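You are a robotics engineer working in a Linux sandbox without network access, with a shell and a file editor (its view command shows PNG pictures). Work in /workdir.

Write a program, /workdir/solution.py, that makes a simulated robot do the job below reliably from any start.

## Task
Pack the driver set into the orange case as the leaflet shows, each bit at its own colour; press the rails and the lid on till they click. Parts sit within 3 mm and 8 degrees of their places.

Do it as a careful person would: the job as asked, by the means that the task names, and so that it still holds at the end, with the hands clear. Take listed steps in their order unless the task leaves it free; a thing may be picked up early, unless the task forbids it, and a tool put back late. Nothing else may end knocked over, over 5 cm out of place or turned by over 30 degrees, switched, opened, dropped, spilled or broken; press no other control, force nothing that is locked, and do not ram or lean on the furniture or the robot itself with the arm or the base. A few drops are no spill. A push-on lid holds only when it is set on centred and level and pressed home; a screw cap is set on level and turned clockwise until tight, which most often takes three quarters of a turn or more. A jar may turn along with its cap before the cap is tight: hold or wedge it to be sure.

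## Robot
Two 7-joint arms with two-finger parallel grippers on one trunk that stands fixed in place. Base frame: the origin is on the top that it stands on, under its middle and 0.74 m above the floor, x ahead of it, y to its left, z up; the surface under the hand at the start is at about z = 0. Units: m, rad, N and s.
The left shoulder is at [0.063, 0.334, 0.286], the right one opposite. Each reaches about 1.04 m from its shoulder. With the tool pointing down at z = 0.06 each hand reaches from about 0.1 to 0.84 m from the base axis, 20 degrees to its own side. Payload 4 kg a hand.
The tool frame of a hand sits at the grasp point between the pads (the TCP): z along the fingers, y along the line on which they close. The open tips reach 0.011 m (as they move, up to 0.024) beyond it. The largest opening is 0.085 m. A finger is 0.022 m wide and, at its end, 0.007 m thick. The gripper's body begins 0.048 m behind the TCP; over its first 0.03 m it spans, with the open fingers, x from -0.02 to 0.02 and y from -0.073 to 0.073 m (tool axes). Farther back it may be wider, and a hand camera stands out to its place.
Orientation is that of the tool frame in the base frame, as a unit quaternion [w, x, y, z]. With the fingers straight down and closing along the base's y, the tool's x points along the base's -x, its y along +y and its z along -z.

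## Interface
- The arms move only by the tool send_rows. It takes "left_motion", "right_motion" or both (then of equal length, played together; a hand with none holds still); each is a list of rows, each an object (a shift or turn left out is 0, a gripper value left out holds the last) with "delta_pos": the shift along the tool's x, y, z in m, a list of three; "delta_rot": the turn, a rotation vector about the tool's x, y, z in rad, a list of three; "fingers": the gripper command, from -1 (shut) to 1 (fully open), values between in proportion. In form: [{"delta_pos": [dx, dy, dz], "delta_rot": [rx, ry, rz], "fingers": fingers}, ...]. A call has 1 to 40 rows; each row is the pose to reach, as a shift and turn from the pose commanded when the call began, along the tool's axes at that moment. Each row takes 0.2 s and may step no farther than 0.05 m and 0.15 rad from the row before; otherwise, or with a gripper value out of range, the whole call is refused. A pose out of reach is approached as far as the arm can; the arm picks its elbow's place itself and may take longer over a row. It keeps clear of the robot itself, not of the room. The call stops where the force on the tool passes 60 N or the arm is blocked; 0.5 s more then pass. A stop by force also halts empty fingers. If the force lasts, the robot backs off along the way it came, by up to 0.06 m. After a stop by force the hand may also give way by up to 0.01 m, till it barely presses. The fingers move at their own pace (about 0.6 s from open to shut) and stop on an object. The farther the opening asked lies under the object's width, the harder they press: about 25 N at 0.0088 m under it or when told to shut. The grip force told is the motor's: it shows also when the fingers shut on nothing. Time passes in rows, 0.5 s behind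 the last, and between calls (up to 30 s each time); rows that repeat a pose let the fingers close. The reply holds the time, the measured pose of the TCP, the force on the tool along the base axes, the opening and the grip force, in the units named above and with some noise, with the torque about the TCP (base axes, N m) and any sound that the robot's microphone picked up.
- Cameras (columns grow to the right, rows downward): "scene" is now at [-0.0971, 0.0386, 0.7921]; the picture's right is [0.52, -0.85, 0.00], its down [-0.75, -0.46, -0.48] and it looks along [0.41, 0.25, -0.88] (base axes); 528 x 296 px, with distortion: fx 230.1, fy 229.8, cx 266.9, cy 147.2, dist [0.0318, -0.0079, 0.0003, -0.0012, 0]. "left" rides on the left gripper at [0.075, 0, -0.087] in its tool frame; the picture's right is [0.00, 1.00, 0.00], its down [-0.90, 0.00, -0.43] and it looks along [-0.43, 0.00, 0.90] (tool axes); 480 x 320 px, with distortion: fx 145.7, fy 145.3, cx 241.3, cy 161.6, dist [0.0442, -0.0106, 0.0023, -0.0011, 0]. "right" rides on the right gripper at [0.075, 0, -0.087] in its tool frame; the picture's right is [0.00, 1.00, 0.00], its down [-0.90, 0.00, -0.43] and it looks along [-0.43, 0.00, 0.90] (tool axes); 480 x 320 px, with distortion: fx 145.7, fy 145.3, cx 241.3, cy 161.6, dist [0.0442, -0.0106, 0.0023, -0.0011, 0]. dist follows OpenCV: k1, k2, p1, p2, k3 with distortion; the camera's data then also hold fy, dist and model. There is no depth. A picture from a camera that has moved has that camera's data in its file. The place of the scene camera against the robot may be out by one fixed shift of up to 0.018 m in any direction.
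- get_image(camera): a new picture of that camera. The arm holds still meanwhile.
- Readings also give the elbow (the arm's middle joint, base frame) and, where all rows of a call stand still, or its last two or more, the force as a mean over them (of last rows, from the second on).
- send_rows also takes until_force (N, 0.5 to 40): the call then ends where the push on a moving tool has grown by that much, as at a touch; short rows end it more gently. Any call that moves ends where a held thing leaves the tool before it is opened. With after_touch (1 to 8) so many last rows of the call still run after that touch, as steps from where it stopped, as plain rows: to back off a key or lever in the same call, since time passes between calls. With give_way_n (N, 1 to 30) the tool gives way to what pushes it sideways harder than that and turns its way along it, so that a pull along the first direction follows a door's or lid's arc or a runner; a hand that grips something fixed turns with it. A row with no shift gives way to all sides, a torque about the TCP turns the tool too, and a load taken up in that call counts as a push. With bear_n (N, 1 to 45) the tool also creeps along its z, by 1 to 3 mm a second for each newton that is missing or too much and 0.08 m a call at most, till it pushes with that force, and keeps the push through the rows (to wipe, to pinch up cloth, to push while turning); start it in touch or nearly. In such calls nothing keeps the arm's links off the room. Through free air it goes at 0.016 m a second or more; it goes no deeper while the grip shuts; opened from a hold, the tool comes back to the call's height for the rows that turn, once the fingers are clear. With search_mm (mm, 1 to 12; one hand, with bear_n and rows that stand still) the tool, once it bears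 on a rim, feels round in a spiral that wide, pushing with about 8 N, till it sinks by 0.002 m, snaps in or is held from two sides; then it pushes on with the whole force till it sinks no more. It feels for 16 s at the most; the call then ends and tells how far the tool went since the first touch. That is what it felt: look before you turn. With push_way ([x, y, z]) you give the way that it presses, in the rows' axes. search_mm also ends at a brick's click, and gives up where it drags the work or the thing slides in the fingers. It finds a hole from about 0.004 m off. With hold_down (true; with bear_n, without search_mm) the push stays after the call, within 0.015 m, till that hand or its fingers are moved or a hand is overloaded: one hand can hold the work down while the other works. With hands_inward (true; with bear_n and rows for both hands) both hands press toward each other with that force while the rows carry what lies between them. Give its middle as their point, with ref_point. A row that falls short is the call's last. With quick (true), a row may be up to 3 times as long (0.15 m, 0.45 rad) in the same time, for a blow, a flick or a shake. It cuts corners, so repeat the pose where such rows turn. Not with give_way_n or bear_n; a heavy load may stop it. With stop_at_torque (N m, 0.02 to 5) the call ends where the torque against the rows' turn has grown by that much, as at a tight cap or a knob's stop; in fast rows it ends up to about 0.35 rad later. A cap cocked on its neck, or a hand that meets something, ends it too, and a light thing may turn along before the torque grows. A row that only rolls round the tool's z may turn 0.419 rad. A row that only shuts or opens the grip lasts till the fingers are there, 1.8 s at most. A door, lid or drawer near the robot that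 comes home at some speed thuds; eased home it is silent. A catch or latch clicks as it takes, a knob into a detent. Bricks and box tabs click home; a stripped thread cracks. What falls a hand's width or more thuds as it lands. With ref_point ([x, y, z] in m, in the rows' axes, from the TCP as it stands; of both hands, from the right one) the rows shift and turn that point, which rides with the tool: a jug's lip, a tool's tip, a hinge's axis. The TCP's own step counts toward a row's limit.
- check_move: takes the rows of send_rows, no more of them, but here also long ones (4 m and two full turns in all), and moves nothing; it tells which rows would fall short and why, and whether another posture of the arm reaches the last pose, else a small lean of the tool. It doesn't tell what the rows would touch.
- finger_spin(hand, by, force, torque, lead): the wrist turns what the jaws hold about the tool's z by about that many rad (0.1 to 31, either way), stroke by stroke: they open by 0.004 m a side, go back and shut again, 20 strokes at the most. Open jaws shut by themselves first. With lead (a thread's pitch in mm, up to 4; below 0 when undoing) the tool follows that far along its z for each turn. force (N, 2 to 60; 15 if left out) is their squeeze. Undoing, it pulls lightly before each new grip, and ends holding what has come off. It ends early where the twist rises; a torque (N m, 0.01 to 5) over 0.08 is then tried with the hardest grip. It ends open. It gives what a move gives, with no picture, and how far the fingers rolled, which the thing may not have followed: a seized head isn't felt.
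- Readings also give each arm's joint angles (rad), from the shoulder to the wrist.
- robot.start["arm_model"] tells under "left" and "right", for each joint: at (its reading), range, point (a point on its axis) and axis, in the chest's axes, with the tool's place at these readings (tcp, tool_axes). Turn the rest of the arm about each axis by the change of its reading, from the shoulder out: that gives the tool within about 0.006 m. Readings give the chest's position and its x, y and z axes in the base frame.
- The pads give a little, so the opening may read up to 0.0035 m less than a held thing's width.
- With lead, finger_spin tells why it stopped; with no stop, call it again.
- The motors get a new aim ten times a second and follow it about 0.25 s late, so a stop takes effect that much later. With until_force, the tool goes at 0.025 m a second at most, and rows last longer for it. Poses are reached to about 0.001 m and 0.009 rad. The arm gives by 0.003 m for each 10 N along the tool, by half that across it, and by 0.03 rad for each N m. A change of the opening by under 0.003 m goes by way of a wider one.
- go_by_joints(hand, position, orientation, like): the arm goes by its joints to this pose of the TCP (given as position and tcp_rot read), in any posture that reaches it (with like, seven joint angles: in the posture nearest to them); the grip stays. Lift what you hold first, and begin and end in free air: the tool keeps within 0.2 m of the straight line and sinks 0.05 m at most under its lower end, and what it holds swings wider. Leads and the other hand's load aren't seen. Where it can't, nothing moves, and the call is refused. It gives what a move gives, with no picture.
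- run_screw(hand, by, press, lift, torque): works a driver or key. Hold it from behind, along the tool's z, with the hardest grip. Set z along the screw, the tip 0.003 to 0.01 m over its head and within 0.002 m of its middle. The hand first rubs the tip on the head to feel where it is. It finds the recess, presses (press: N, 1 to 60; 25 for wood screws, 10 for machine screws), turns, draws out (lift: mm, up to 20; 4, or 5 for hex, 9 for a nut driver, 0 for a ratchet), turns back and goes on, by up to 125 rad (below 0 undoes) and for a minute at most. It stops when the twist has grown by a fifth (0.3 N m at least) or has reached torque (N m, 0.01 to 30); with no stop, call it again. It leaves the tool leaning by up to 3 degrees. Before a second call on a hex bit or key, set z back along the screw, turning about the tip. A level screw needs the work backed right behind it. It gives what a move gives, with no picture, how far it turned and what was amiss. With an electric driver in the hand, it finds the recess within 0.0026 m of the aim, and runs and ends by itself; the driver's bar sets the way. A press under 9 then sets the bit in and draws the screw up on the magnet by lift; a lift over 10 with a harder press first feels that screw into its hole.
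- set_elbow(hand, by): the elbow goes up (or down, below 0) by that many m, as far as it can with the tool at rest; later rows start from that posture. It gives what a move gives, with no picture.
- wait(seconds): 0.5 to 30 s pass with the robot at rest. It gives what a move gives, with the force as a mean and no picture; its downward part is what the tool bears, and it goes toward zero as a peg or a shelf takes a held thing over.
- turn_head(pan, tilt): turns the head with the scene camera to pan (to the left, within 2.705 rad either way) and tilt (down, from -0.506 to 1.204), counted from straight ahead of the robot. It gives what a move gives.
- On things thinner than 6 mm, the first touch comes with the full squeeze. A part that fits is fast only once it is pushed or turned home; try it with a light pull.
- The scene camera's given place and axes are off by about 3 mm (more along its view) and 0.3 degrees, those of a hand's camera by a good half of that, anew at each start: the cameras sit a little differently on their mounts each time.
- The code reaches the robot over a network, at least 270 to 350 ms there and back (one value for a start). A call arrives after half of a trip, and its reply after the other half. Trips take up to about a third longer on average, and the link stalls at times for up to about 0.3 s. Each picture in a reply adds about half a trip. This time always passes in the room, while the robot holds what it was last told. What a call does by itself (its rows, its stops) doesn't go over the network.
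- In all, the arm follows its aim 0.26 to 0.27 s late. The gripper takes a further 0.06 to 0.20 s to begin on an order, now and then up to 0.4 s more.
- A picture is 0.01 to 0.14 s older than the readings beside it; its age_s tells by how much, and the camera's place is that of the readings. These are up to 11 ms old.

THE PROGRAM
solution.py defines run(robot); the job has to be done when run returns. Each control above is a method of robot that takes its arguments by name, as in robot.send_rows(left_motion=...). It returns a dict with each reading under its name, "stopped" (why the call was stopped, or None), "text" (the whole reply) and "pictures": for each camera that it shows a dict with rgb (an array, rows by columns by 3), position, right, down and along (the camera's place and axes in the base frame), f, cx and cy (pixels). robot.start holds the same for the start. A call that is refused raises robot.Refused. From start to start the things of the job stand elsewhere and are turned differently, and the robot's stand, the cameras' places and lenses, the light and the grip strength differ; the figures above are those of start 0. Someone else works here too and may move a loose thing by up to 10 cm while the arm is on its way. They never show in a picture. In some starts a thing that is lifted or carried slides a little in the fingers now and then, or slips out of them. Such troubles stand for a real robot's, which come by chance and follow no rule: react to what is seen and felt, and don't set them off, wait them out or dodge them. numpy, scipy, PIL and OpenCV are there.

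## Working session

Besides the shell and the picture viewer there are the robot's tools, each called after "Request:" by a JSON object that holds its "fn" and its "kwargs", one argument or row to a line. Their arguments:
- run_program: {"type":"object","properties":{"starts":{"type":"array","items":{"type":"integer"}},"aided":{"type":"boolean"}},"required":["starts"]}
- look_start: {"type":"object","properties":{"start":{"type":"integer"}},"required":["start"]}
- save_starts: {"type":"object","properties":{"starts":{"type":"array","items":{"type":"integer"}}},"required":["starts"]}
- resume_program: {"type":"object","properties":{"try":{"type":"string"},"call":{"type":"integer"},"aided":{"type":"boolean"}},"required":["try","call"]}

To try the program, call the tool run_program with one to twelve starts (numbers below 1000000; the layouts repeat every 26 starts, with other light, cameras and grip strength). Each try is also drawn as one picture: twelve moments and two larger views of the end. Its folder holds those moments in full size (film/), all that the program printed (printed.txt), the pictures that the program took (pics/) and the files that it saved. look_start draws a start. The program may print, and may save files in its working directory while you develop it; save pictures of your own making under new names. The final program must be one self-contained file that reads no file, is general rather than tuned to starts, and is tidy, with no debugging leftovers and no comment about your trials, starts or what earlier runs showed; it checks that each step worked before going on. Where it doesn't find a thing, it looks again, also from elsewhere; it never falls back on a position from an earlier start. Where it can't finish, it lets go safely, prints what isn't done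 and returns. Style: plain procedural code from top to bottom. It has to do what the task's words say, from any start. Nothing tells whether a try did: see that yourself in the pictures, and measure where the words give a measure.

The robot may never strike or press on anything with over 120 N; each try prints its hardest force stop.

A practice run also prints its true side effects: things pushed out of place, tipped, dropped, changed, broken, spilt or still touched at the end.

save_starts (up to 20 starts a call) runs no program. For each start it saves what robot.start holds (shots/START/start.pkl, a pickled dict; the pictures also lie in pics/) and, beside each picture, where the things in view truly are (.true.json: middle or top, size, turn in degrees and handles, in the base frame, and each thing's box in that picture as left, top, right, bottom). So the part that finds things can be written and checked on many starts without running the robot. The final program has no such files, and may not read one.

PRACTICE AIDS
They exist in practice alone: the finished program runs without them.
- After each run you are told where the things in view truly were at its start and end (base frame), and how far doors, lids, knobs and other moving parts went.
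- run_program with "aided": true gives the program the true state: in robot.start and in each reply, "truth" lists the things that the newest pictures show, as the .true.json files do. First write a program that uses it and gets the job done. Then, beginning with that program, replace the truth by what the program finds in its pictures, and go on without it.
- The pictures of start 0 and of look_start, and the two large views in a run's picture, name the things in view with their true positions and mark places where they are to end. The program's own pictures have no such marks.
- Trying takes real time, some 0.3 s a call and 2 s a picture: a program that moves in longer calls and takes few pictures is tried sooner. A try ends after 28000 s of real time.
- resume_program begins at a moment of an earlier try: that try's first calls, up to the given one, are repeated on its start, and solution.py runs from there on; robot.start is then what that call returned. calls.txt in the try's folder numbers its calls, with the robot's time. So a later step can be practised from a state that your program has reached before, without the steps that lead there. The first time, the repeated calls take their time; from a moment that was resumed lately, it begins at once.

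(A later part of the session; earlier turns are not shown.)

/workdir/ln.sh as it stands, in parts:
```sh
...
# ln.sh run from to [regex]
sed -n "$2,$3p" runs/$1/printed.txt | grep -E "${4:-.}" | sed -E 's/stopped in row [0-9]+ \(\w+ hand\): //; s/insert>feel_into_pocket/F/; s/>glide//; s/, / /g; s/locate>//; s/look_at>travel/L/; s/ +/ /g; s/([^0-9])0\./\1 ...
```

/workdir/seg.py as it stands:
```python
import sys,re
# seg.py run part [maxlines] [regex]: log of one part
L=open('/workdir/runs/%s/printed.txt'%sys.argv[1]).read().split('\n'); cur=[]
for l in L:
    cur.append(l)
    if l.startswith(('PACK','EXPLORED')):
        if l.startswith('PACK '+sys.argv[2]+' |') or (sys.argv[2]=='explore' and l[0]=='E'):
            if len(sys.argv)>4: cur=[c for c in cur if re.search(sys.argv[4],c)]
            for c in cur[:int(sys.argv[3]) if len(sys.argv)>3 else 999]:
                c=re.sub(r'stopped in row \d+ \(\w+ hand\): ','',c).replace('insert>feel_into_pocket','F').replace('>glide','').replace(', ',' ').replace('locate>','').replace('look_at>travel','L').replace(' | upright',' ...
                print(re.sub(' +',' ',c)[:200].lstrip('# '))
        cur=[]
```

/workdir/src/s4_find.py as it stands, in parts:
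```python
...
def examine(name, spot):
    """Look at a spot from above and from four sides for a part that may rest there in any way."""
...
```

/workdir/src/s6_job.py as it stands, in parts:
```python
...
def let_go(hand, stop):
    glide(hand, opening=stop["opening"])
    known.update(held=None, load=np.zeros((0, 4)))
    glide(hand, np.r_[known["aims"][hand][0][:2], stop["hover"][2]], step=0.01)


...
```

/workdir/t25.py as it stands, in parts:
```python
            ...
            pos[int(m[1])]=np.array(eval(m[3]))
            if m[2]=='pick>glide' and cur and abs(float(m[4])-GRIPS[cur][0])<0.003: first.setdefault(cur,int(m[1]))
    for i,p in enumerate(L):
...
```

Request:
{"fn": "run_program", "kwargs": {
  "starts": [52,54,55,60,61,62,66,68,71,76,53,59],
  "aided": true
}}

```text
start 52: the simulator could not run this start; take another

start 54: the program ran to its end; ended at 1389 s after 554 calls; force stops 0; side effects: none; picture: runs/018_start54/film.png
truly, at the start (base frame, m): orange driver case middle [0.386, 0.196, 0.01], turned -73.0 degrees; red collar bit middle [0.455, -0.162, 0.033], turned -94.0 degrees; orange collar bit middle [0.46, -0.084, 0.033], turned -94.0 degrees; yellow collar bit middle [0.452, -0.214, 0.033], turned -94.0 degrees; green collar bit middle [0.464, -0.032, 0.033], turned -94.0 degrees; blue collar bit middle [0.459, -0.11, 0.033], turned -94.0 degrees; purple collar bit middle [0.453, -0.188, 0.033], turned -94.0 degrees; white collar bit middle [0.462, -0.058, 0.033], turned -94.0 degrees; pink collar bit middle [0.457, -0.136, 0.033], turned -94.0 degrees; ten millimetre socket middle [0.29, -0.168, 0.014], turned -161.0 degrees; twelve millimetre socket middle [0.29, 0.021, 0.014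], turned 173.0 degrees; fourteen millimetre socket middle [0.332, 0.011, 0.014], turned 163.0 degrees; seventeen millimetre socket middle [0.389, -0.023, 0.014], turned -71.0 degrees; ratchet middle [0.204, 0.093, 0.012], turned -174.0 degrees; teal bit driver middle [0.35, -0.091, 0.011], turned 23.0 degrees; long bit rail middle [0.181, 0.337, 0.011], turned 140.0 degrees
truly, at the end (base frame, m): orange driver case middle [0.386, 0.196, 0.01], turned -73.0 degrees; red collar bit middle [0.415, 0.284, 0.045], turned -76.0 degrees; orange collar bit middle [0.421, 0.265, 0.045], turned -73.0 degrees; yellow collar bit middle [0.427, 0.246, 0.045], turned -73.0 degrees; green collar bit middle [0.433, 0.227, 0.045], turned -73.0 degrees; blue collar bit middle [0.438, 0.208, 0.045], turned -73.0 degrees; purple collar bit middle [0.448, 0.177, 0.045], turned -43.0 degrees; white collar bit middle [0.454, 0.158, 0.045], turned -1.0 degrees; pink collar bit middle [0.459, 0.139, 0.045], turned -43.0 degrees; fourteen millimetre socket middle [0.404, 0.192, 0.024], turned -174.0 degrees; seventeen millimetre socket middle [0.412, 0.161, 0.024], turned -38.0 degrees; extension bar middle [0.423, 0.13, 0.037], turned -112.0 degrees; ratchet middle [0.368, 0.19, 0.026], turned -73.0 degrees; teal bit driver middle [0.335, 0.183, 0.025], turned -73.0 degrees; long bit rail middle [0.427, 0.246, 0.021], turned -73.0 degrees; short bit rail middle [0.454, 0.158, 0.021], turned -73.0 degrees

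start 55: the simulator could not run this start; take another

start 60: the program ran to its end; ended at 1976 s after 727 calls; force stops 0; side effects: none; picture: runs/018_start60/film.png
truly, at the start (base frame, m): orange driver case middle [0.384, 0.167, 0.01], turned -90.0 degrees; red collar bit middle [0.399, -0.196, 0.033], turned -99.0 degrees; orange collar bit middle [0.411, -0.119, 0.033], turned -99.0 degrees; yellow collar bit middle [0.391, -0.248, 0.033], turned -99.0 degrees; green collar bit middle [0.42, -0.068, 0.033], turned -99.0 degrees; blue collar bit middle [0.407, -0.145, 0.033], turned -99.0 degrees; purple collar bit middle [0.395, -0.222, 0.033], turned -99.0 degrees; white collar bit middle [0.416, -0.094, 0.033], turned -99.0 degrees; pink collar bit middle [0.403, -0.171, 0.033], turned -99.0 degrees; ten millimetre socket middle [0.321, -0.01, 0.014], turned -86.0 degrees; twelve millimetre socket middle [0.476, -0.056, 0.014], turned 146.0 degrees; fourteen millimetre socket middle [0.141, 0.038, 0.014], turned -174.0 degrees; seventeen millimetre socket middle [0.39, 0.014, 0.014], turned -54.0 degrees; ratchet middle [0.181, 0.279, 0.012], turned 44.0 degrees; teal bit driver middle [0.19, 0.093, 0.011], turned -99.0 degrees; long bit rail middle [0.19, 0.453, 0.011], turned 144.0 degrees
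truly, at the end (base frame, m): orange driver case middle [0.384, 0.167, 0.01], turned -90.0 degrees; red collar bit middle [0.438, 0.243, 0.045], turned -90.0 degrees; orange collar bit middle [0.439, 0.223, 0.045], turned -90.0 degrees; yellow collar bit middle [0.438, 0.202, 0.045], turned -90.0 degrees; green collar bit middle [0.438, 0.183, 0.045], turned -90.0 degrees; blue collar bit middle [0.438, 0.163, 0.045], turned -89.0 degrees; purple collar bit middle [0.438, 0.131, 0.045], turned -128.0 degrees; white collar bit middle [0.437, 0.111, 0.045], turned -59.0 degrees; pink collar bit middle [0.438, 0.091, 0.045], turned -60.0 degrees; twelve millimetre socket middle [0.4, 0.189, 0.024], turned -154.0 degrees; fourteen millimetre socket middle [0.4, 0.159, 0.024], turned -68.0 degrees; seventeen millimetre socket middle [0.399, 0.126, 0.024], turned -61.0 degrees; extension bar middle [0.4, 0.093, 0.037], turned -119.0 degrees; ratchet middle [0.366, 0.167, 0.026], turned -90.0 degrees; teal bit driver middle [0.332, 0.17, 0.025], turned -90.0 degrees; long bit rail middle [0.438, 0.203, 0.021], turned -91.0 degrees

start 61: the program ran to its end; ended at 2605 s after 875 calls; force stops 0; side effects: kit socket is still touched; picture: runs/018_start61/film.png
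truly, at the start (base frame, m): orange driver case middle [0.388, 0.369, 0.01], turned -91.0 degrees; red collar bit middle [0.365, 0.019, 0.033], turned -93.0 degrees; orange collar bit middle [0.37, 0.097, 0.033], turned -93.0 degrees; yellow collar bit middle [0.362, -0.033, 0.033], turned -93.0 degrees; green collar bit middle [0.373, 0.149, 0.033], turned -93.0 degrees; blue collar bit middle [0.368, 0.071, 0.033], turned -93.0 degrees; purple collar bit middle [0.364, -0.007, 0.033], turned -93.0 degrees; white collar bit middle [0.372, 0.123, 0.033], turned -93.0 degrees; pink collar bit middle [0.367, 0.045, 0.033], turned -93.0 degrees; eight millimetre socket middle [0.352, 0.201, 0.014], turned -17.0 degrees; ten millimetre socket middle [0.493, -0.12, 0.014], turned 137.0 degrees; twelve millimetre socket middle [0.257, 0.065, 0.014], turned -127.0 degrees; fourteen millimetre socket middle [0.452, -0.019, 0.014], turned 24.0 degrees; seventeen millimetre socket middle [0.15, 0.321, 0.014], turned -138.0 degrees; extension bar middle [0.293, 0.017, 0.027], turned -80.0 degrees; ratchet middle [0.071, 0.242, 0.012], turned -4.0 degrees
truly, at the end (base frame, m): orange driver case middle [0.388, 0.369, 0.01], turned -91.0 degrees; red collar bit middle [0.365, 0.019, 0.033], turned -93.0 degrees; orange collar bit middle [0.369, 0.097, 0.033], turned -93.0 degrees; blue collar bit middle [0.368, 0.071, 0.033], turned -93.0 degrees; white collar bit middle [0.371, 0.123, 0.033], turned -93.0 degrees; pink collar bit middle [0.366, 0.045, 0.033], turned -93.0 degrees; eight millimetre socket middle [0.406, 0.444, 0.024], turned -3.0 degrees; ten millimetre socket middle [0.405, 0.418, 0.024], turned 130.0 degrees; twelve millimetre socket middle [0.405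, 0.391, 0.024], turned 171.0 degrees; fourteen millimetre socket middle [0.405, 0.36, 0.024], turned 89.0 degrees; seventeen millimetre socket middle [0.46, -0.04, 0.014], turned -119.0 degrees; ratchet middle [0.481, 0.081, 0.008], turned -150.0 degrees; teal bit driver middle [0.337, 0.371, 0.025], turned -91.0 degrees; long bit rail middle [0.443, 0.404, 0.021], turned -91.0 degrees; short bit rail middle [0.441, 0.312, 0.021], turned -91.0 degrees; clear case lid middle [0.406, 0.607, 0.046], turned -84.0 degrees

start 62: the program ran to its end; ended at 2600 s after 1031 calls; force stops 0; side effects: none; picture: runs/018_start62/film.png
truly, at the start (base frame, m): orange driver case middle [0.307, 0.21, 0.01], turned 162.0 degrees; red collar bit middle [0.469, -0.032, 0.033], turned -92.0 degrees; orange collar bit middle [0.472, 0.046, 0.033], turned -92.0 degrees; yellow collar bit middle [0.467, -0.084, 0.033], turned -92.0 degrees; green collar bit middle [0.474, 0.098, 0.033], turned -92.0 degrees; blue collar bit middle [0.471, 0.02, 0.033], turned -92.0 degrees; purple collar bit middle [0.468, -0.058, 0.033], turned -92.0 degrees; white collar bit middle [0.473, 0.072, 0.033], turned -92.0 degrees; pink collar bit middle [0.47, -0.006, 0.033], turned -92.0 degrees; eight millimetre socket middle [0.379, 0.079, 0.014], turned -105.0 degrees; ten millimetre socket middle [0.357, 0.004, 0.014], turned 111.0 degrees; twelve millimetre socket middle [0.381, -0.052, 0.014], turned -19.0 degrees; fourteen millimetre socket middle [0.414, 0.044, 0.014], turned 97.0 degrees; seventeen millimetre socket middle [0.552, -0.051, 0.014], turned -177.0 degrees; extension bar middle [0.211, -0.027, 0.027], turned -110.0 degrees; ratchet middle [0.396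, -0.189, 0.012], turned -172.0 degrees
truly, at the end (base frame, m): orange driver case middle [0.307, 0.21, 0.01], turned 162.0 degrees; twelve millimetre socket middle [0.324, 0.188, 0.024], turned -6.0 degrees; fourteen millimetre socket middle [0.295, 0.198, 0.024], turned 106.0 degrees; seventeen millimetre socket middle [0.263, 0.208, 0.024], turned -139.0 degrees; extension bar middle [0.233, 0.218, 0.037], turned -128.0 degrees; ratchet middle [0.314, 0.229, 0.026], turned 162.0 degrees; teal bit driver middle [0.326, 0.258, 0.025], turned 161.0 degrees; long bit rail middle [0.4, 0.38, 0.052], turned -59.0 degrees; short bit rail middle [0.237, 0.176, 0.021], turned 161.0 degrees; clear case lid middle [0.117, 0.52, 0.046], turned -171.0 degrees; long torch body middle [0.37, -0.534, 0.066], turned -90.0 degrees

start 66: the simulator could not run this start; take another

start 68: the simulator could not run this start; take another

start 71: the program did not end by itself; ended at 1106 s after 456 calls; force stops 0; side effects: none; picture: runs/018_start71/film.png
truly, at the start (base frame, m): orange driver case middle [0.365, 0.15, 0.01], turned -90.0 degrees; red collar bit middle [0.459, -0.169, 0.033], turned -82.0 degrees; orange collar bit middle [0.448, -0.092, 0.033], turned -82.0 degrees; yellow collar bit middle [0.467, -0.221, 0.033], turned -82.0 degrees; green collar bit middle [0.441, -0.04, 0.033], turned -82.0 degrees; blue collar bit middle [0.452, -0.118, 0.033], turned -82.0 degrees; purple collar bit middle [0.463, -0.195, 0.033], turned -82.0 degrees; white collar bit middle [0.445, -0.066, 0.033], turned -82.0 degrees; pink collar bit middle [0.456, -0.143, 0.033], turned -82.0 degrees; eight millimetre socket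 middle [0.405, 0.023, 0.014], turned -52.0 degrees; ten millimetre socket middle [0.568, -0.211, 0.014], turned -130.0 degrees; twelve millimetre socket middle [0.486, 0.217, 0.014], turned 52.0 degrees; fourteen millimetre socket middle [0.26, 0.048, 0.014], turned -17.0 degrees; seventeen millimetre socket middle [0.17, 0.185, 0.014], turned 171.0 degrees; extension bar middle [0.392, -0.188, 0.027], turned -113.0 degrees; ratchet middle [0.295, -0.073, 0.012], turned -88.0 degrees
truly, at the end (base frame, m): orange driver case middle [0.365, 0.15, 0.01], turned -90.0 degrees; red collar bit middle [0.459, -0.169, 0.033], turned -82.0 degrees; orange collar bit middle [0.448, -0.092, 0.033], turned -82.0 degrees; yellow collar bit middle [0.467, -0.221, 0.033], turned -82.0 degrees; green collar bit middle [0.441, -0.04, 0.033], turned -82.0 degrees; blue collar bit middle [0.452, -0.118, 0.033], turned -82.0 degrees; purple collar bit middle [0.463, -0.195, 0.033], turned -82.0 degrees; white collar bit middle [0.445, -0.066, 0.033], turned -82.0 degrees; pink collar bit middle [0.456, -0.143, 0.033], turned -82.0 degrees; eight millimetre socket middle [0.405, 0.023, 0.014], turned -52.0 degrees; twelve millimetre socket middle [0.486, 0.217, 0.014], turned 52.0 degrees; fourteen millimetre socket middle [0.26, 0.048, 0.014], turned -17.0 degrees; seventeen millimetre socket middle [0.17, 0.185, 0.014], turned 171.0 degrees; extension bar middle [0.392, -0.188, 0.027], turned -113.0 degrees; ratchet middle [0.314, 0.014, 0.023], turned -88.0 degrees; teal bit driver middle [0.212, -0.051, 0.011], turned -129.0 degrees
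.4] 0.0299 
# 423 locate>search_fallen>glide l 1050.8 [0.3142, 0.676, 0.1923] [0.5, 0.2, -0.3] 0.0299 
# 425 locate>search_fallen pic 137
M new [] False
# 426 locate>search_fallen>travel l 1054.3 [0.1042, 0.6762, 0.1922] [0.3, -0.7, 0.3] 0.0299 
# 427 locate>search_fallen>glide l 1055.4 [0.1047, 0.6763, 0.192] [-0.4, 1.1, 0.9] 0.0299 
# 428 locate>search_fallen pic 138
M new [] False
# 429 locate>search_fallen>travel l 1059.4 [0.5245, 0.6756, 0.1922] [-0.7, 1.0, 0.0] 0.0299 
# 430 locate>search_fallen>glide l 1060.5 [0.5241, 0.6759, 0.1923] [-0.1, 0.2, 0.1] 0.0299 
# 431 locate>search_fallen pic 139
M new [] False
# 432 locate>search_upright>survey>look_at>travel>park l 1065.4 [0.06, 0.68, 0.3197] [0.2, -0.5, -0.8] 0.0299 
# 433 locate>search_upright>survey>look_at>travel r 1069.4 [0.3147, -0.4761, 0.1923] [0.7, 0.3, 0.3] 0.0302 
# 435 locate>search_upright>survey>look_at pic 140
# 436 locate>search_upright>survey>look_at>travel r 1074.9 [0.1235, -0.4952, 0.1924] [-0.8, -0.1, 0.2] 0.0302 
# 437 locate>search_upright>survey>look_at pic 141
# 438 locate>search_upright>survey>look_at>travel r 1079.8 [0.2299, -0.3204, 0.1803] [-0.1, 0.4, 0.1] 0.0302 
# 439 locate>search_upright>survey>look_at pic 142
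# 440 locate>search_upright>survey>look_at>travel r 1082.2 [0.3601, -0.3191, 0.1915] [-0.9, 0.8, 0.0] 0.0302 
# 441 locate>search_upright>survey>look_at pic 143
# 442 locate>search_upright>survey>look_at>travel r 1085.3 [0.5434, -0.312, 0.192] [0.2, 0.1, -0.5] 0.0302 
# 443 locate>search_upright>survey>look_at pic 144
# 444 locate>search_upright>survey>look_at>travel r 1087.7 [0.5702, -0.1356, 0.1916] [0.4, -1.1, 0.0] 0.0302 
# 445 locate>search_upright>survey>look_at pic 145
# 446 locate>search_upright>survey>look_at>travel r 1090.8 [0.3864, -0.1291, 0.1921] [0.8, -0.4, -0.8] 0.0302 
# 447 locate>search_upright>survey>look_at pic 146
# 448 locate>search_upright>survey>look_at>travel r 1093.5 [0.1949, -0.1099, 0.1923] [0.4, -0.4, 0.0] 0.0302 
# 449 locate>search_upright>survey>look_at pic 147
# 450 locate>search_upright>survey>look_at>travel r 1096.4 [0.1952, 0.0737, 0.1922] [-0.3, -0.4, -0.1] 0.0302 
# 451 locate>search_upright>survey>look_at pic 148
# 452 locate>search_upright>survey>look_at>travel r 1099.0 [0.3865, 0.0545, 0.192] [-0.6, 0.1, 0.5] 0.0302 
# 453 locate>search_upright>survey>look_at pic 149
# 454 locate>search_upright>survey>look_at>travel r 1102.8 [0.3603, 0.2305, 0.1917] [0.3, 0.6, 0.1] 0.0302 
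# 455 locate>search_upright>survey>look_at pic 150

start 76: the program ran to its end; ended at 1815 s after 722 calls; force stops 0; side effects: none; picture: runs/018_start76/film.png
truly, at the start (base frame, m): orange driver case middle [0.348, 0.279, 0.01], turned -90.0 degrees; red collar bit middle [0.417, -0.046, 0.033], turned -99.0 degrees; orange collar bit middle [0.429, 0.031, 0.033], turned -99.0 degrees; yellow collar bit middle [0.409, -0.097, 0.033], turned -99.0 degrees; green collar bit middle [0.437, 0.083, 0.033], turned -99.0 degrees; blue collar bit middle [0.425, 0.006, 0.033], turned -99.0 degrees; purple collar bit middle [0.413, -0.071, 0.033], turned -99.0 degrees; white collar bit middle [0.433, 0.057, 0.033], turned -99.0 degrees; pink collar bit middle [0.421, -0.02, 0.033], turned -99.0 degrees; eight millimetre socket middle [0.265, -0.156, 0.014], turned -88.0 degrees; ten millimetre socket middle [0.358, 0.05, 0.014], turned -135.0 degrees; twelve millimetre socket middle [0.261, 0.05, 0.014], turned 102.0 degrees; fourteen millimetre socket middle [0.386, -0.171, 0.014], turned -145.0 degrees; seventeen millimetre socket middle [0.456, 0.137, 0.014], turned -137.0 degrees; extension bar middle [0.264, 0.008, 0.027], turned -110.0 degrees; ratchet middle [0.201, 0.31, 0.012], turned 68.0 degrees
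truly, at the end (base frame, m): orange driver case middle [0.347, 0.279, 0.01], turned -90.0 degrees; red collar bit middle [0.4, 0.356, 0.045], turned -90.0 degrees; orange collar bit middle [0.4, 0.336, 0.045], turned -90.0 degrees; yellow collar bit middle [0.4, 0.316, 0.045], turned -90.0 degrees; green collar bit middle [0.4, 0.296, 0.045], turned -86.0 degrees; blue collar bit middle [0.4, 0.276, 0.045], turned -90.0 degrees; purple collar bit middle [0.401, 0.243, 0.045], turned 58.0 degrees; white collar bit middle [0.401, 0.224, 0.045], turned -74.0 degrees; pink collar bit middle [0.402, 0.204, 0.045], turned -45.0 degrees; twelve millimetre socket middle [0.362, 0.301, 0.024], turned 127.0 degrees; fourteen millimetre socket middle [0.362, 0.272, 0.024], turned -120.0 degrees; seventeen millimetre socket middle [0.363, 0.239, 0.024], turned -127.0 degrees; extension bar middle [0.363, 0.206, 0.037], turned -54.0 degrees; ratchet middle [0.328, 0.279, 0.026], turned -89.0 degrees; teal bit driver middle [0.295, 0.281, 0.025], turned -90.0 degrees; long bit rail middle [0.401, 0.316, 0.021], turned -90.0 degrees

start 53: the program ran to its end; ended at 1648 s after 673 calls; force stops 0; side effects: none; picture: runs/018_start53/film.png
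truly, at the start (base frame, m): orange driver case middle [0.33, 0.184, 0.01], turned -95.0 degrees; red collar bit middle [0.454, -0.181, 0.033], turned -99.0 degrees; orange collar bit middle [0.465, -0.104, 0.033], turned -99.0 degrees; yellow collar bit middle [0.446, -0.232, 0.033], turned -99.0 degrees; green collar bit middle [0.473, -0.052, 0.033], turned -99.0 degrees; blue collar bit middle [0.461, -0.129, 0.033], turned -99.0 degrees; purple collar bit middle [0.45, -0.207, 0.033], turned -99.0 degrees; white collar bit middle [0.469, -0.078, 0.033], turned -99.0 degrees; pink collar bit middle [0.458, -0.155, 0.033], turned -99.0 degrees; eight millimetre socket middle [0.524, -0.003, 0.014], turned -162.0 degrees; ten millimetre socket middle [0.388, -0.201, 0.014], turned 67.0 degrees; twelve millimetre socket middle [0.48, 0.152, 0.014], turned -29.0 degrees; fourteen millimetre socket middle [0.214, -0.225, 0.014], turned -71.0 degrees; seventeen millimetre socket middle [0.213, -0.11, 0.014], turned 1.0 degrees; extension bar middle [0.259, -0.113, 0.027], turned -77.0 degrees; ratchet middle [0.189, 0.017, 0.012], turned 143.0 degrees
truly, at the end (base frame, m): orange driver case middle [0.33, 0.184, 0.01], turned -95.0 degrees; red collar bit middle [0.391, 0.256, 0.045], turned -95.0 degrees; orange collar bit middle [0.389, 0.236, 0.045], turned -95.0 degrees; yellow collar bit middle [0.387, 0.215, 0.045], turned -95.0 degrees; green collar bit middle [0.386, 0.195, 0.045], turned -95.0 degrees; blue collar bit middle [0.383, 0.176, 0.045], turned 52.0 degrees; purple collar bit middle [0.38, 0.144, 0.045], turned -50.0 degrees; white collar bit middle [0.379, 0.124, 0.045], turned -80.0 degrees; pink collar bit middle [0.377, 0.104, 0.045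], turned -50.0 degrees; eight millimetre socket middle [0.352, 0.258, 0.024], turned -100.0 degrees; ten millimetre socket middle [0.35, 0.233, 0.024], turned 117.0 degrees; twelve millimetre socket middle [0.348, 0.205, 0.024], turned -18.0 degrees; fourteen millimetre socket middle [0.345, 0.175, 0.024], turned -12.0 degrees; seventeen millimetre socket middle [0.343, 0.142, 0.024], turned 59.0 degrees; ratchet middle [0.311, 0.186, 0.026], turned -95.0 degrees; teal bit driver middle [0.278, 0.19, 0.025], turned -95.0 degrees

start 59: the program ran to its end; ended at 2214 s after 844 calls; force stops 0; side effects: none; picture: runs/018_start59/film.png
truly, at the start (base frame, m): orange driver case middle [0.364, 0.249, 0.01], turned -78.0 degrees; red collar bit middle [0.475, -0.034, 0.033], turned -90.0 degrees; orange collar bit middle [0.475, 0.044, 0.033], turned -90.0 degrees; yellow collar bit middle [0.475, -0.086, 0.033], turned -90.0 degrees; green collar bit middle [0.475, 0.096, 0.033], turned -90.0 degrees; blue collar bit middle [0.475, 0.018, 0.033], turned -90.0 degrees; purple collar bit middle [0.475, -0.06, 0.033], turned -90.0 degrees; white collar bit middle [0.475, 0.07, 0.033], turned -90.0 degrees; pink collar bit middle [0.475, -0.008, 0.033], turned -90.0 degrees; eight millimetre socket middle [0.245, 0.351, 0.014], turned -41.0 degrees; ten millimetre socket middle [0.62, -0.108, 0.014], turned -1.0 degrees; twelve millimetre socket middle [0.205, -0.051, 0.014], turned -46.0 degrees; fourteen millimetre socket middle [0.323, -0.124, 0.014], turned -45.0 degrees; seventeen millimetre socket middle [0.12, 0.09, 0.014], turned -168.0 degrees; extension bar middle [0.35, 0.02, 0.027], turned -108.0 degrees; ratchet middle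 [0.587, -0.009, 0.012], turned -112.0 degrees
truly, at the end (base frame, m): orange driver case middle [0.364, 0.249, 0.01], turned -78.0 degrees; red collar bit middle [0.4, 0.335, 0.045], turned -78.0 degrees; orange collar bit middle [0.404, 0.316, 0.045], turned -78.0 degrees; yellow collar bit middle [0.408, 0.296, 0.045], turned -78.0 degrees; green collar bit middle [0.413, 0.277, 0.045], turned -78.0 degrees; blue collar bit middle [0.417, 0.257, 0.045], turned 92.0 degrees; purple collar bit middle [0.424, 0.225, 0.045], turned -108.0 degrees; white collar bit middle [0.428, 0.206, 0.045], turned -78.0 degrees; pink collar bit middle [0.433, 0.186, 0.045], turned -78.0 degrees; twelve millimetre socket middle [0.375, 0.275, 0.024], turned 41.0 degrees; fourteen millimetre socket middle [0.381, 0.245, 0.024], turned 35.0 degrees; seventeen millimetre socket middle [0.388, 0.212, 0.024], turned 101.0 degrees; extension bar middle [0.396, 0.18, 0.037], turned -126.0 degrees; ratchet middle [0.346, 0.246, 0.026], turned -77.0 degrees; teal bit driver middle [0.313, 0.24, 0.025], turned -78.0 degrees; long bit rail middle [0.409, 0.296, 0.021], turned -77.0 degrees
```

```bash
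cd /workdir; free -m; ls -d runs/018*; ls -la runs/018_start71 runs/018_start52 2>&1 | head -30; ./sm.sh 018 2>&1 | cut -c1-700
```

```text
               total        used        free      shared  buff/cache   available
Mem:            3984         316        3717          13         151        3668
Swap:              0           0           0
runs/018_start52
runs/018_start53
runs/018_start54
runs/018_start55
runs/018_start59
runs/018_start60
runs/018_start61
runs/018_start62
runs/018_start66
runs/018_start68
runs/018_start71
runs/018_start76
runs/018_start52:
total 196
drwxr-xr-x  4 agent agent  4096 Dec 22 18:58 .
drwxr-xr-x 73 agent agent  4096 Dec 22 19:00 ..
drwxr-xr-x  2 agent agent 32768 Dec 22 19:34 .link
drwxr-xr-x  2 agent agent 12288 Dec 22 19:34 pics
-rw-r--r--  1 agent agent 45504 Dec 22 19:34 printed.txt
-rw-r--r--  1 agent agent 87462 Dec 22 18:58 solution.py

runs/018_start71:
total 1876
drwxr-xr-x  4 agent agent    4096 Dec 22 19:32 .
drwxr-xr-x 73 agent agent    4096 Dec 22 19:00 ..
-rw-r--r--  1 agent agent   10559 Jan  1  1970 calls.txt
drwxr-xr-x  2 agent agent    4096 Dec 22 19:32 film
-rw-r--r--  1 agent agent 1741828 Jan  1  1970 film.png
drwxr-xr-x  2 agent agent   16384 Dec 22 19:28 pics
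-rw-r--r--  1 agent agent   40772 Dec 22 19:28 printed.txt
-rw-r--r--  1 agent agent   87462 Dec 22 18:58 solution.py
start52 off {} | short rail pecks2 plans13 SLIP,pop | ratchet pecks5
start53 off {} | driver plans3 SLIP,SLIP | The socket 8 is not in its place. | socket 8 pecks3 plans2 | socket 10 plans3 thud,SLIP | socket 17 pop | extension plans2 | yellow pecks15 | blue plans3 SLIP | The set is packed and the lid is on. | real 2864 cpu 143
start54 off {} | short rail pecks3 | ratchet plans2 SLIP | red plans2 SLIP | yellow pecks3 | white plans3 SLIP | The set is packed and the lid is on. | real 2610 cpu 133
start55 off {} | long rail plans2 | ratchet plans2 | socket 10 pecks4 plans2 SLIP | extension plans2 | yellow pecks5
start59 off {} | long rail pecks8 | ratchet pecks4 plans2 SLIP | socket 8 plans2 | socket 12 pecks3 plans4 SLIP | socket 17 plans3 SLIP | extension plans2 | yellow pecks4 | blue plans9 SLIP,SLIP | The set is packed and the lid is on. | real 3364 cpu 160
start60 off {} | long rail plans2 | short rail plans4 SLIP | driver plans2 SLIP | socket 14 plans4 SLIP,refused,refused,refused | socket 17 plans2 SLIP | extension plans3 SLIP | purple plans2 SLIP | The set is packed and the lid is on. | real 3190 cpu 161
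start61 off {'yellow': 4} | long rail plans2 SLIP | short rail pecks3 | driver plans13 SLIP | socket 8 pecks4 | socket 10 plans4 SLIP | socket 12 plans4 SLIP | socket 14 pecks12 plans4 SLIP | Traceback (most recent call last): | TimeoutError: dev limit | real 3680 cpu 268
start62 off {} | long rail !!False 0.6 -244.4 -10.0 yaw 139 tilt 90 clicks 0 t 718.0 call 286 plans2 SLIP | long rail !!False 0.6 -244.4 -10.0 yaw 139 tilt 90 clicks 0 t 976.7 call 408 | ratchet plans2 SLIP | socket 12 plans3 SLIP,refused,refused | socket 17 plans3 SLIP,SLIP | extension plans2 | purple plans5 thud,SLIP | Traceback (most recent call last): | TimeoutError: dev limit | real 3892 cpu 217
start66 off {} | long rail pecks6 | short rail pecks4 | driver plans2 SLIP | socket 10 plans3 SLIP | extension pecks18 plans2 | yellow plans4 SLIP
start68 off {} | long rail pecks3 plans2 pop | short rail plans2 | ratchet plans2 | driver !!True -2.0 -0.3 -5.0 yaw -1 tilt 60 clicks 2 t 746.1 call 269 pecks2 | socket 10 plans4 SLIP,SLIP | socket 12 plans3 SLIP
start71 off {} | ratchet !!False 136.0 -32.0 -14.0 yaw 2 tilt 11 clicks 2 t 800.3 call 326 SLIP
start76 off {} | long rail pecks4 | short rail plans2 SLIP | ratchet plans2 SLIP | socket 8 plans2 SLIP | extension pecks3 plans2 | orange pecks7 | green plans2 SLIP | purple plans3 SLIP | lid pecks29 plans3 SLIP,pop | The set is packed and the lid is on. | real 3070 cpu 144
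```

```bash
cd /workdir; dmesg 2>/dev/null | grep -i -E "oom|killed" | tail -6 | cut -c1-200; ps aux --sort=-rss | head -4 | cut -c1-150; for s in 52 55 66 68; do tail -n 1 runs/018_start$s/printed.txt | cut -c1-120; done; ls runs/018_start52/pics | wc -l; ls runs/018_start52/pics | tail -3; grep -h "IMAGE TEXT" runs/018*/printed.txt | head -3
```

```text
USER       PID %CPU %MEM    VSZ   RSS TTY      STAT START   TIME COMMAND
root         1  0.5  0.3  66220 13936 ?        S<Ll 12:49   2:34 /process_api --firecracker-init --addr 0.0.0.0:2024 --max-ws-buffer-size 32768 --bloc
agent    11362  0.0  0.1   7112  4236 ?        R    20:06   0:00 ps aux --sort=-rss
# 475 locate>examine>look_at pic 119
# 513 review>glide r 1291.9 [0.4603, 0.1823, 0.1371] [0.6, 0.8, -0.2] 0.0303 
# 564 insert pic 133
# 532 insert pic 137
296
518_left.png
527_left.json
527_left.png
```

```bash
cd /workdir; cat > ex.sh <<'E'
#!/bin/bash
# ex.sh run part [n]: condensed recovery log
python seg.py $1 "$2" 2000 "${4:-M examine.* [2-9] pic|PLAN.*\(|DROP|slipped|PACK|pick>let_go.*XX|touch.*XX}" | sed -E "s/M examine \| [a-z0-9 ]+ \|/E/; s/M examine \| $2/E up/; s/PLAN $2/P/; s/array//g; s/'//g; s/lift \[[^]]*\]//" | cut -c1-150 | head -${3:-30}
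E
chmod +x ex.sh; echo 52; ./ex.sh 018_start52 "short rail" 16; echo 61; ./ex.sh 018_start61 driver 14; echo 62; ./ex.sh 018_start62 "long rail" 14; echo 71; ./ex.sh 018_start71 ratchet 8
```

```text
52
PLAN long rail (left pitch [-.0 -.0] cost [.8 .0]  ([.17 .4927 . 5.5558]) ([ .48 -.24 . 2.618]) leaning left upright)
DROP long rail share .51 at [.33 .1253 .0767]
The long rail has slipped out of the fingers.
E on its right 5 pic 39 margin .14 [.2778 .172 . 5.0805] err -.2 .0 .0 tilt 90
PLAN long rail (right pitch [-.0 -.0] cost [.54 .0]  ([.2778 .172 . 5.0805]) ([ .36 -.26 . 3.6652]) on its right on its right)
E on its right 5 pic 45 margin .23 [ .36 -.2603 . 3.6669] err .0 -.3 .0 tilt 90
PLAN long rail (left pitch [.6 -.97] cost [1.9 1.94]  ([ .36 -.2603 . 3.6669]) ([ .36 -.26 . 5.236]) on its right tipped)
E on its right 5 pic 51 margin .22 [ .36 -.2605 . 3.6656] err .0 -.5 .0 tilt 90
PLAN long rail (left pitch [-.6 .97] cost [1.91 1.94]  ([ .36 -.2605 . 3.6656]) ([ .36 -.26 . 5.236]) on its right tipped)
E on its right 5 pic 57 margin .23 [ .3602 -.2602 . 3.667 ] err .2 -.2 .0 tilt 90
PLAN long rail (left pitch [-.6 .97] cost [2.9 1.94]  ([ .3602 -.2602 . 3.667 ]) ([ .36 -.26 . 5.236]) on its right tipped)
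E on its right 5 pic 63 margin .25 [ .36 -.2603 . 3.6652] err .0 -.3 .0 tilt 90
PLAN long rail (left pitch [.6 -.97] cost [2.91 1.94]  ([ .36 -.2603 . 3.6652]) ([ .36 -.26 . 5.236]) on its right tipped)
E on its right 5 pic 69 margin .23 [ .36 -.2604 . 3.6652] err .0 -.4 .0 tilt 90
PLAN long rail (left pitch [.6 -.97] cost [3.91 1.94]  ([ .36 -.2604 . 3.6652]) ([ .36 -.26 . 5.236]) on its right tipped)
E on its right 5 pic 75 margin .20 [ .3601 -.2605 . 3.6643] err .1 -.5 .0 tilt 90
61
PLAN ratchet (right pitch [-.0 -.0] cost [1.18 .0]  ([ .07 .2417 . -.0762]) ([ .24 -.1 . 5.236]) leaning right upright)
M examine | ratchet 5 pic 59 margin .36 [ .2408 -.1001 . 5.2321] err -.2 -.2 -.5 tilt 0
PLAN ratchet (left pitch [-.0 -.0] cost [.0 .0]  ([ .2408 -.1001 . 5.2321]) ([.3691 .369 .014 4.693 ]) upright upright)
The ratchet has slipped out of the fingers.
M examine | ratchet 5 pic 71 margin .11 [.3984 .3614 .02 4.7075] err -2.6 .2 2.5 tilt 140
PLAN ratchet (left pitch [-.0 -.0] cost [.19 .0]  ([.3984 .3614 .02 4.7075]) ([.48 .08 . 3.6652]) upright upright)
M examine | ratchet 5 pic 78 margin .07 [.397 .3607 .02 4.7369] err -4.0 -.5 2.5 tilt 140
PLAN ratchet (left pitch [-.0 -.0] cost [.13 .0]  ([.397 .3607 .02 4.7369]) ([.48 .08 . 3.6652]) upright upright)
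M examine | ratchet 5 pic 85 margin .03 [.3975 .3074 .02 1.5696] err -2.5 -53.5 2.5 tilt 139
PLAN ratchet (left pitch [-.0 -.0] cost [.2 .0]  ([.3975 .3074 .02 1.5696]) ([.48 .08 . 1.0472]) upright upright)
M examine | ratchet 5 pic 92 margin .08 [.3964 .3607 .02 4.7537] err -3.6 -.4 2.5 tilt 139
PLAN ratchet (left pitch [-.0 -.0] cost [1.1 .0]  ([.3964 .3607 .02 4.7537]) ([.48 .08 . 3.6652]) upright upright)
M examine | ratchet 5 pic 99 margin .05 [.3984 .3081 .02 1.5877] err -1.6 -52.8 2.5 tilt 140
PLAN ratchet (left pitch [-.0 -.0] cost [.25 .0]  ([.3984 .3081 .02 1.5877]) ([.48 .08 . 1.0472]) upright upright)
62
P (left pitch [-.0 -.0] cost [.0 .0]  ([.3849 .3971 . 2.0401]) ([.325 .1472 .01 2.8203]) upright upright)
DROP long rail share .10 at [.3786 .3725 .0754]
The long rail has slipped out of the fingers.
E inverted 5 pic 41 margin .23 [.4335 .4195 . 5.1847] err .5 .5 .0 tilt 180
P (left pitch [.6 -.97] cost [1.2 1.94]  ([.4335 .4195 . 5.1847]) ([.4 .38 . 5.236]) inverted tipped)
E on its right 5 pic 47 margin -.15 [.3635 .3585 . 3.6732] err -36.5 -21.5 -42.0 tilt 90
E tipped 5 pic 53 margin -.12 [.3996 .3818 . 5.1884] err -.4 1.8 .0 tilt 90
PACK long rail | False .6 -244.4 -1.0 yaw 139 tilt 90 clicks 0 t 718.0 call 286
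E tipped 5 pic 98 margin -.17 [.3955 .3855 . 5.328 ] err -4.5 5.5 .0 tilt 90
PACK long rail | False .6 -244.4 -1.0 yaw 139 tilt 90 clicks 0 t 976.7 call 408
71
P (left pitch [-.0 -.0] cost [.0 .0]  ([ .2947 -.0731 . 4.7462]) ([.3455 .15 .014 4.7133]) upright upright)
DROP ratchet share .74 at [.3313 .0892 .0691]
The ratchet has slipped out of the fingers.
E up 5 pic 47 margin -.08 [.3146 .0122 .0219 4.7508] err .6 -2.0 1.4 tilt 11
E up 5 pic 53 margin -.03 [.3148 .0117 .0232 4.7518] err .8 -2.4 11.7 tilt 11
E up 5 pic 69 margin -.07 [ .3163 -.0375 .0072 1.6183] err 2.3 -51.4 -4.3 tilt 11
PACK ratchet | False 136.0 -32.0 -14.0 yaw 2 tilt 11 clicks 2 t 80.3 call 326
```

```bash
cd /workdir; python - <<'E'
import glob,re
for f in sorted(glob.glob('runs/01[4-8]*/printed.txt')):
    n=0; out=[]; drop=False; last=''
    for l in open(f):
        if l.startswith('PLAN') and 'None' not in l: n+=1; drop=False
        if l.startswith('DROP'): drop=True
        if 'left the tool' in l: last=l.split()[2].split('>')[0]
        if 'slipped' in l and not drop: out.append('%d %s(%s)'%(n,l[4:].split(' has')[0],last))
    print(f.split('/')[1][9:],n,'; '.join(out),end=' || ')
E
echo; python seg.py 018_start68 driver 60 'pick|insert|carry' | cut -c1-130;  python seg.py 018_start52 "short rail" 400 'pick|PLAN' | cut -c1-150 | sed -n 19,34p
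```

```text
1 20  || 0 27  || 10 31 23 red(pick) || 14 26  || 15 19  || 16 21 10 socket 14(carry) || 17 32 4 driver(carry) || 19 21  || 2 22 21 lid(carry) || 28 23 2 short rail(carry); 10 socket 14(carry); 14 extension(carry) || 3 29  || 8 26  || 9 25  || 11 21  || 12 20  || 13 18  || 18 18  || 4 42 4 driver(pick) || 5 25  || 6 16  || 7 19  || 11 51 21 socket 14(carry) || 12 23  || 5 31 9 socket 8(); 23 purple(carry) || 6 29  || 52 16  || 53 27 5 driver(carry); 9 socket 10(carry) || 54 23  || 55 20 8 socket 10(carry) || 59 35 3 ratchet(); 9 socket 12(carry); 28 blue(carry) || 60 31  || 61 31 5 ratchet(carry); 22 socket 12(carry) || 62 24 13 socket 17() || 66 21  || 68 18 10 socket 10(carry) || 71 3  || 76 28 21 purple(); 26 lid(carry) || 
250 pick>travel r 707.8 [.32 -.1976 .1799] [.3 .1 .6] .0301 
251 pick>travel r 711.2 [.1007 .2088 .0716] [-.4 -.2 .5] .0301 
252 pick r 712.5 [.1012 .2087 .0719] [-.1 -.3 -.2] .0369 
253 pick pic 68
M pick>still_there | driver pic 68 score .66 shift .6 err -.7 -.4 .0 .4 tilt 0
254 pick r 715.6 [.1015 .2089 .0327] [.1 -.1 -.1] .0369 
255 pick r 717.1 [.1017 .2092 .0337] [.0 .6 2.5] .0253 
256 pick r 718.7 [.1015 .2091 .0726] [-.3 -.7 -.2] .0242 
257 carry>travel r 722.3 [.32 -.1986 .1795] [.8 -.1 -.6] .0242 
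258 carry>travel r 728.5 [.312 .2849 .0858] [-1.3 .4 -.7] .0235 
259 insert pic 69
M insert>track_case | case pic 69 score .59 shift .7 err .4 .3 -.0 -.5 tilt 0
260 insert r 73.2 [.3127 .284 .0816] [.4 -.2 -1.0] .0235 
261 F>lower r 734.8 [.3121 .2846 .0504] [.2 -.6 -.4] .0235 touch
262 F r 736.2 [.312 .2846 .0598] [-.7 .2 -1.0] .0235 
263 F r 737.3 [.3199 .2831 .0617] [-.3 .0 -.4] .0235 
264 F>lower r 739.5 [.3199 .2839 .0547] [-.2 .0 .2] .0235 touch
265 insert>let_go r 74.8 [.3204 .283 .055] [-.9 .5 1.0] .0296 
266 insert>let_go r 742.5 [.3201 .2834 .0866] [.8 .1 -.1] .029 
PLAN long rail None
PLAN long rail ('left' 'pitch' [.6 -.97] 'cost' [1.9 1.94] 'lift' [.1 .04] array([ .36 -.2603 . 3.6669]) array([ .36 -.26 . 5.236]) 'on its right' 'ti
151 pick>travel>park r 457.0 [.0599 -.6804 .3206] [-.3 .6 -.4] .026 
152 pick>travel l 458.6 [.0595 .6798 .3604] [.4 .1 -1.0] .0301 
153 pick>travel l 463.4 [.5767 .4653 .3008] [.0 -1.3 -.3] .0301 
154 pick>travel l 466.2 [.6141 .0763 .2407] [1.2 -.4 -1.3] .0301 
155 pick>travel l 469.1 [.3535 -.2645 .1681] [.2 -.3 -.3] .0301 
156 pick>travel l 47.3 [.3533 -.264 .1275] [-.8 -.6 .3] .0301 
157 pick l 471.6 [.3535 -.2641 .1276] [.7 -.7 -.2] .0339 
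159 pick pic 50
M pick>still_there | long rail | on its right pic 50 score .70 shift 1.0 
160 pick l 477.5 [.3538 -.2643 .0421] [.0 .3 .3] .0339 touch
161 pick l 479.4 [.3542 -.2628 .1273] [.2 -.2 .5] .0339 
PLAN long rail None
PLAN long rail ('left' 'pitch' [-.6 .97] 'cost' [1.91 1.94] 'lift' [.1 .04] array([ .36 -.2605 . 3.6656]) array([ .36 -.26 . 5.236]) 'on its right' 't
182 pick>travel l 544.2 [.3533 -.2638 .1276] [.1 .7 -.5] .0339 
```

```bash
cd /workdir; grep -E "pick>glide.*touch" runs/01[4-8]*/printed.txt | sed -E 's/runs.//; s/.printed.txt:#//; s/pick>glide//; s/stopped in row//; s/\(\w+ hand\)//' | cut -c1-110; python - <<'E'
import glob,re
for f in sorted(glob.glob('runs/01[4578]*/printed.txt')):
    cur=None; out=[]
    for l in open(f):
        m=re.match(r'PLAN (.*?) \(',l)
        if m: cur=m[1]; 
        m=re.match(r'# (\d+) (\S+) [lr] \S+ (\[.*?\]) \[.*?\] (\S+)',l)
        if m and cur=='driver' and 0.018<float(m[4])<0.0275 and m[2].startswith(('pick','insert>feel')): out.append('%.1f@%.1f'%(1000*float(m[4]),1000*eval(m[3])[2]))
    print(f.split('/')[1][9:],' '.join(out[:1]+out[-1:]),end=' | ')
E
```

```text
016_start4 257  r 718.0 [0.5324, -0.2845, 0.0578] [0.0, 0.7, -0.4] 0.0256 stops so far: 2, the hardest at 76 N
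016_start4 267  r 742.8 [0.5314, -0.2852, 0.0417] [-0.7, 0.4, 0.9] 0.0256 stops so far: 2, the hardest at 76 N
016_start4 277  r 762.3 [0.5311, -0.2852, 0.0417] [-1.1, -0.2, 0.4] 0.0256 stops so far: 2, the hardest at 76 
016_start4 286  r 782.0 [0.5312, -0.2849, 0.0418] [0.1, -0.5, 1.2] 0.0256 stops so far: 2, the hardest at 76 N
016_start4 294  r 798.5 [0.5315, -0.2838, 0.0418] [-0.4, 0.0, 1.4] 0.0256 stops so far: 2, the hardest at 76 N
016_start4 301  r 813.3 [0.531, -0.2849, 0.0432] [-0.8, -0.3, 0.6] 0.0256 stops so far: 2, the hardest at 76 N
016_start4 308  r 830.5 [0.5326, -0.2849, 0.0417] [-1.2, -0.4, 1.3] 0.0256 stops so far: 2, the hardest at 76 
016_start4 317  r 846.9 [0.5318, -0.2851, 0.0419] [0.5, -0.3, 1.0] 0.0256 stops so far: 2, the hardest at 76 N
016_start4 404  r 1040.2 [0.1882, -0.511, 0.0423] [0.8, 0.9, 1.0] 0.0277 stops so far: 2, the hardest at 76 N 
016_start4 411  r 1054.7 [0.1891, -0.5103, 0.0449] [0.3, 0.2, 1.6] 0.0277 stops so far: 2, the hardest at 76 N
016_start4 418  r 1070.5 [0.1886, -0.5113, 0.0493] [0.0, -0.8, 1.1] 0.0274 stops so far: 2, the hardest at 76 
016_start4 425  r 1089.0 [0.1894, -0.5114, 0.0487] [-0.5, 0.7, 1.2] 0.0276 stops so far: 2, the hardest at 76 
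016_start4 432  r 1103.4 [0.1887, -0.5106, 0.0449] [0.6, 0.7, 2.1] 0.0276 stops so far: 2, the hardest at 76 N
016_start4 439  r 1113.2 [0.1892, -0.5103, 0.0448] [0.2, 0.4, 1.1] 0.0276 stops so far: 2, the hardest at 76 N
016_start4 446  r 1128.3 [0.1879, -0.5114, 0.0425] [0.5, -1.2, 1.2] 0.027 stops so far: 2, the hardest at 76 N
016_start4 453  r 1147.1 [0.1879, -0.5115, 0.0451] [-0.7, -1.2, 1.6] 0.0273 stops so far: 2, the hardest at 76
016_start4 571  r 1379.8 [0.047, -0.5877, 0.0432] [-0.6, 0.6, 0.8] 0.0316 stops so far: 2, the hardest at 76 N
016_start4 578  r 1390.0 [0.047, -0.5867, 0.0431] [-0.5, -0.2, 0.2] 0.0316 stops so far: 2, the hardest at 76 
016_start4 585  r 1401.3 [0.047, -0.5866, 0.0434] [-0.5, -0.3, 1.4] 0.0316 stops so far: 2, the hardest at 76 
016_start4 592  r 1411.4 [0.0475, -0.5866, 0.0431] [0.0, -1.1, 0.5] 0.0316 stops so far: 2, the hardest at 76 
016_start4 599  r 1421.4 [0.0476, -0.5861, 0.0432] [0.4, -0.3, 0.1] 0.0316 stops so far: 2, the hardest at 76 
016_start4 606  r 1437.2 [0.0475, -0.5858, 0.0434] [0.1, 0.2, 0.6] 0.0316 stops so far: 2, the hardest at 76 N
016_start4 613  r 1452.9 [0.0477, -0.5862, 0.0431] [0.2, 0.1, 1.7] 0.0316 stops so far: 2, the hardest at 76 N
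016_start4 620  r 1464.6 [0.048, -0.5866, 0.0435] [-0.9, -0.2, 1.8] 0.0316 stops so far: 2, the hardest at 76 
016_start4 896  r 2042.2 [0.4901, -0.2361, 0.0419] [-1.5, 0.6, 1.0] 0.0247 stops so far: 2, the hardest at 76 
016_start4 903  r 2061.3 [0.4896, -0.2385, 0.042] [0.1, -0.5, 0.8] 0.0247 stops so far: 2, the hardest at 76 N
016_start4 910  r 2075.2 [0.489, -0.236, 0.0419] [0.0, -1.7, -0.1] 0.0247 stops so far: 2, the hardest at 76 N
016_start4 917  r 2094.3 [0.4902, -0.2369, 0.0419] [0.3, 0.5, 0.8] 0.0247 stops so far: 2, the hardest at 76 N
016_start4 929  l 2125.8 [0.4899, -0.2375, 0.0418] [-0.2, -0.5, 0.3] 0.0246 stops so far: 2, the hardest at 76
016_start4 939  r 2153.2 [0.4897, -0.2364, 0.042] [0.6, 0.2, 1.4] 0.0247 stops so far: 2, the hardest at 76 N 
016_start4 951  l 2188.4 [0.4909, -0.2387, 0.0418] [-0.1, 0.6, 1.2] 0.0244 stops so far: 2, the hardest at 76 
016_start4 958  l 2204.4 [0.4887, -0.2379, 0.0421] [0.3, -0.1, 0.3] 0.0246 stops so far: 2, the hardest at 76 
016_start7 267  r 644.3 [0.1217, 0.0844, 0.0449] [0.8, 0.3, 0.0] 0.0356  13 : touch
016_start7 274  r 663.4 [0.1207, 0.082, 0.0449] [-0.3, -0.3, -0.6] 0.0356  13 : touch
017_start11 751  r 1869.7 [0.5926, -0.118, 0.0476] [-0.5, -0.1, 0.3] 0.0348  20 : touch
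017_start11 760  r 1892.5 [0.5928, -0.1187, 0.0577] [-0.4, -0.9, 0.2] 0.0348  19 : touch
018_start52 160  l 477.5 [0.3538, -0.2643, 0.0421] [0.0, 0.3, 0.3] 0.0339  20 : touch
018_start52 185  l 550.7 [0.3539, -0.2638, 0.0415] [-0.1, -0.2, 0.4] 0.0339  20 : touch
018_start52 210  l 636.2 [0.3547, -0.2645, 0.0413] [0.1, 0.3, -0.2] 0.0339  20 : touch
018_start52 238  l 720.6 [0.3539, -0.2646, 0.0411] [0.7, 0.1, -0.4] 0.0339  20 : touch
018_start52 263  l 792.0 [0.3534, -0.2647, 0.0419] [-0.8, 0.6, 0.8] 0.0339  20 : touch
018_start52 288  l 865.8 [0.354, -0.2642, 0.0409] [-0.2, 0.1, -0.1] 0.0339  21 : touch
018_start52 315  l 949.0 [0.3535, -0.2637, 0.0406] [-1.0, 0.3, 0.8] 0.0339  21 : touch
018_start52 340  l 1023.5 [0.3543, -0.2642, 0.0405] [0.8, 0.3, -0.7] 0.0339  21 : touch
018_start52 367  l 1106.9 [0.3537, -0.2639, 0.0389] [0.4, 0.5, 1.1] 0.0339  21 : touch
018_start52 392  l 1180.9 [0.3538, -0.2644, 0.0374] [-0.4, -0.5, 0.8] 0.0339  21 : touch
1 19.7@91.3 25.5@44.9 | 0 19.3@70.3 25.2@45.2 | 10 19.5@179.5 25.4@45.4 | 14 19.3@71.0 25.3@45.0 | 15 19.6@70.9 25.2@45.0 | 16 19.6@179.8 25.0@48.5 | 17 19.7@111.0 25.5@110.8 | 19 19.7@70.8 25.1@44.3 | 2 19.5@70.7 25.2@44.9 | 28 19.6@70.7 25.0@45.3 | 3 19.4@70.5 25.1@46.5 | 8 19.7@91.3 25.2@44.8 | 9 20.3@72.4 24.9@48.5 | 11 25.1@30.3 25.2@44.9 | 12 25.1@30.9 25.1@45.1 | 5 25.2@31.4 25.2@45.4 | 6 25.2@30.7 25.2@44.9 | 52 25.2@31.1 25.2@45.3 | 53 25.7@31.2 25.2@45.1 | 54 25.1@31.7 25.1@45.6 | 55 25.0@32.0 25.0@46.3 | 59 25.2@31.0 25.2@44.9 | 60 25.6@31.0 25.2@45.0 | 61 25.5@72.3 23.6@49.8 | 62 24.7@33.8 23.6@49.4 | 66 25.9@31.5 25.3@45.3 | 68 25.3@33.7 23.5@54.7 | 71  | 76 25.5@30.7 25.5@44.8 | 
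```

```bash
cd /workdir; for s in 61 62 68; do grep -E "^PLAN driver \(" runs/018_start$s/printed.txt | tail -1 | cut -c1-100; done; grep -h EXPLORED runs/018_start52/printed.txt | cut -c1-400; ls runs/018_start52/pics | grep png | sed -n 50,64p | tr '\n' ' '; python - <<'E'
import cv2,glob,numpy as np
fs=sorted(glob.glob('runs/018_start52/pics/*.png')); k=[f for f in fs if 140<=int(f.split('/')[-1][:3])<=170]; print(k)
ims=[cv2.imread(f)[:260] for f in k if 'scene' not in f]
sel=[im for f,im in zip(k,ims) if any(s in f for s in('159_','158_','141_','142_','143_'))][:4]
while len(sel)<4: sel.append(ims[-1])
cv2.imwrite('tmp/a.png',np.vstack([np.hstack(sel[:2]),np.hstack(sel[2:])]))
E
```

```text
PLAN driver ('left', 'pitch', [0.15, 0.15], 'cost', [0.3, 0.3], 'lift', [0.04, 0.04], array([0.2768,
PLAN driver ('right', 'pitch', [-0.15, -0.15], 'cost', [0.3, 0.3], 'lift', [0.04, 0.04], array([0.05
PLAN driver ('right', 'pitch', [0.15, 0.15], 'cost', [0.3, 0.3], 'lift', [0.04, 0.04], array([0.0908
EXPLORED True missing set() off {} clutter [[0.45, -0.67, 0.09, 0.06, 0.08], [0.38, -0.56, 0.04, 0.06, 0.13]]
150_right.png 153_right.png 155_right.png 157_right.png 161_right.png 173_right.png 175_right.png 177_right.png 180_right.png 182_right.png 191_right.png 192_left.png 196_left.png 199_left.png 205_left.png ['runs/018_start52/pics/144_left.png', 'runs/018_start52/pics/145_right.png', 'runs/018_start52/pics/148_right.png', 'runs/018_start52/pics/150_right.png', 'runs/018_start52/pics/153_right.png', 'runs/018_start52/pics/155_right.png', 'runs/018_start52/pics/157_right.png', 'runs/018_start52/pics/161_right.png']
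```

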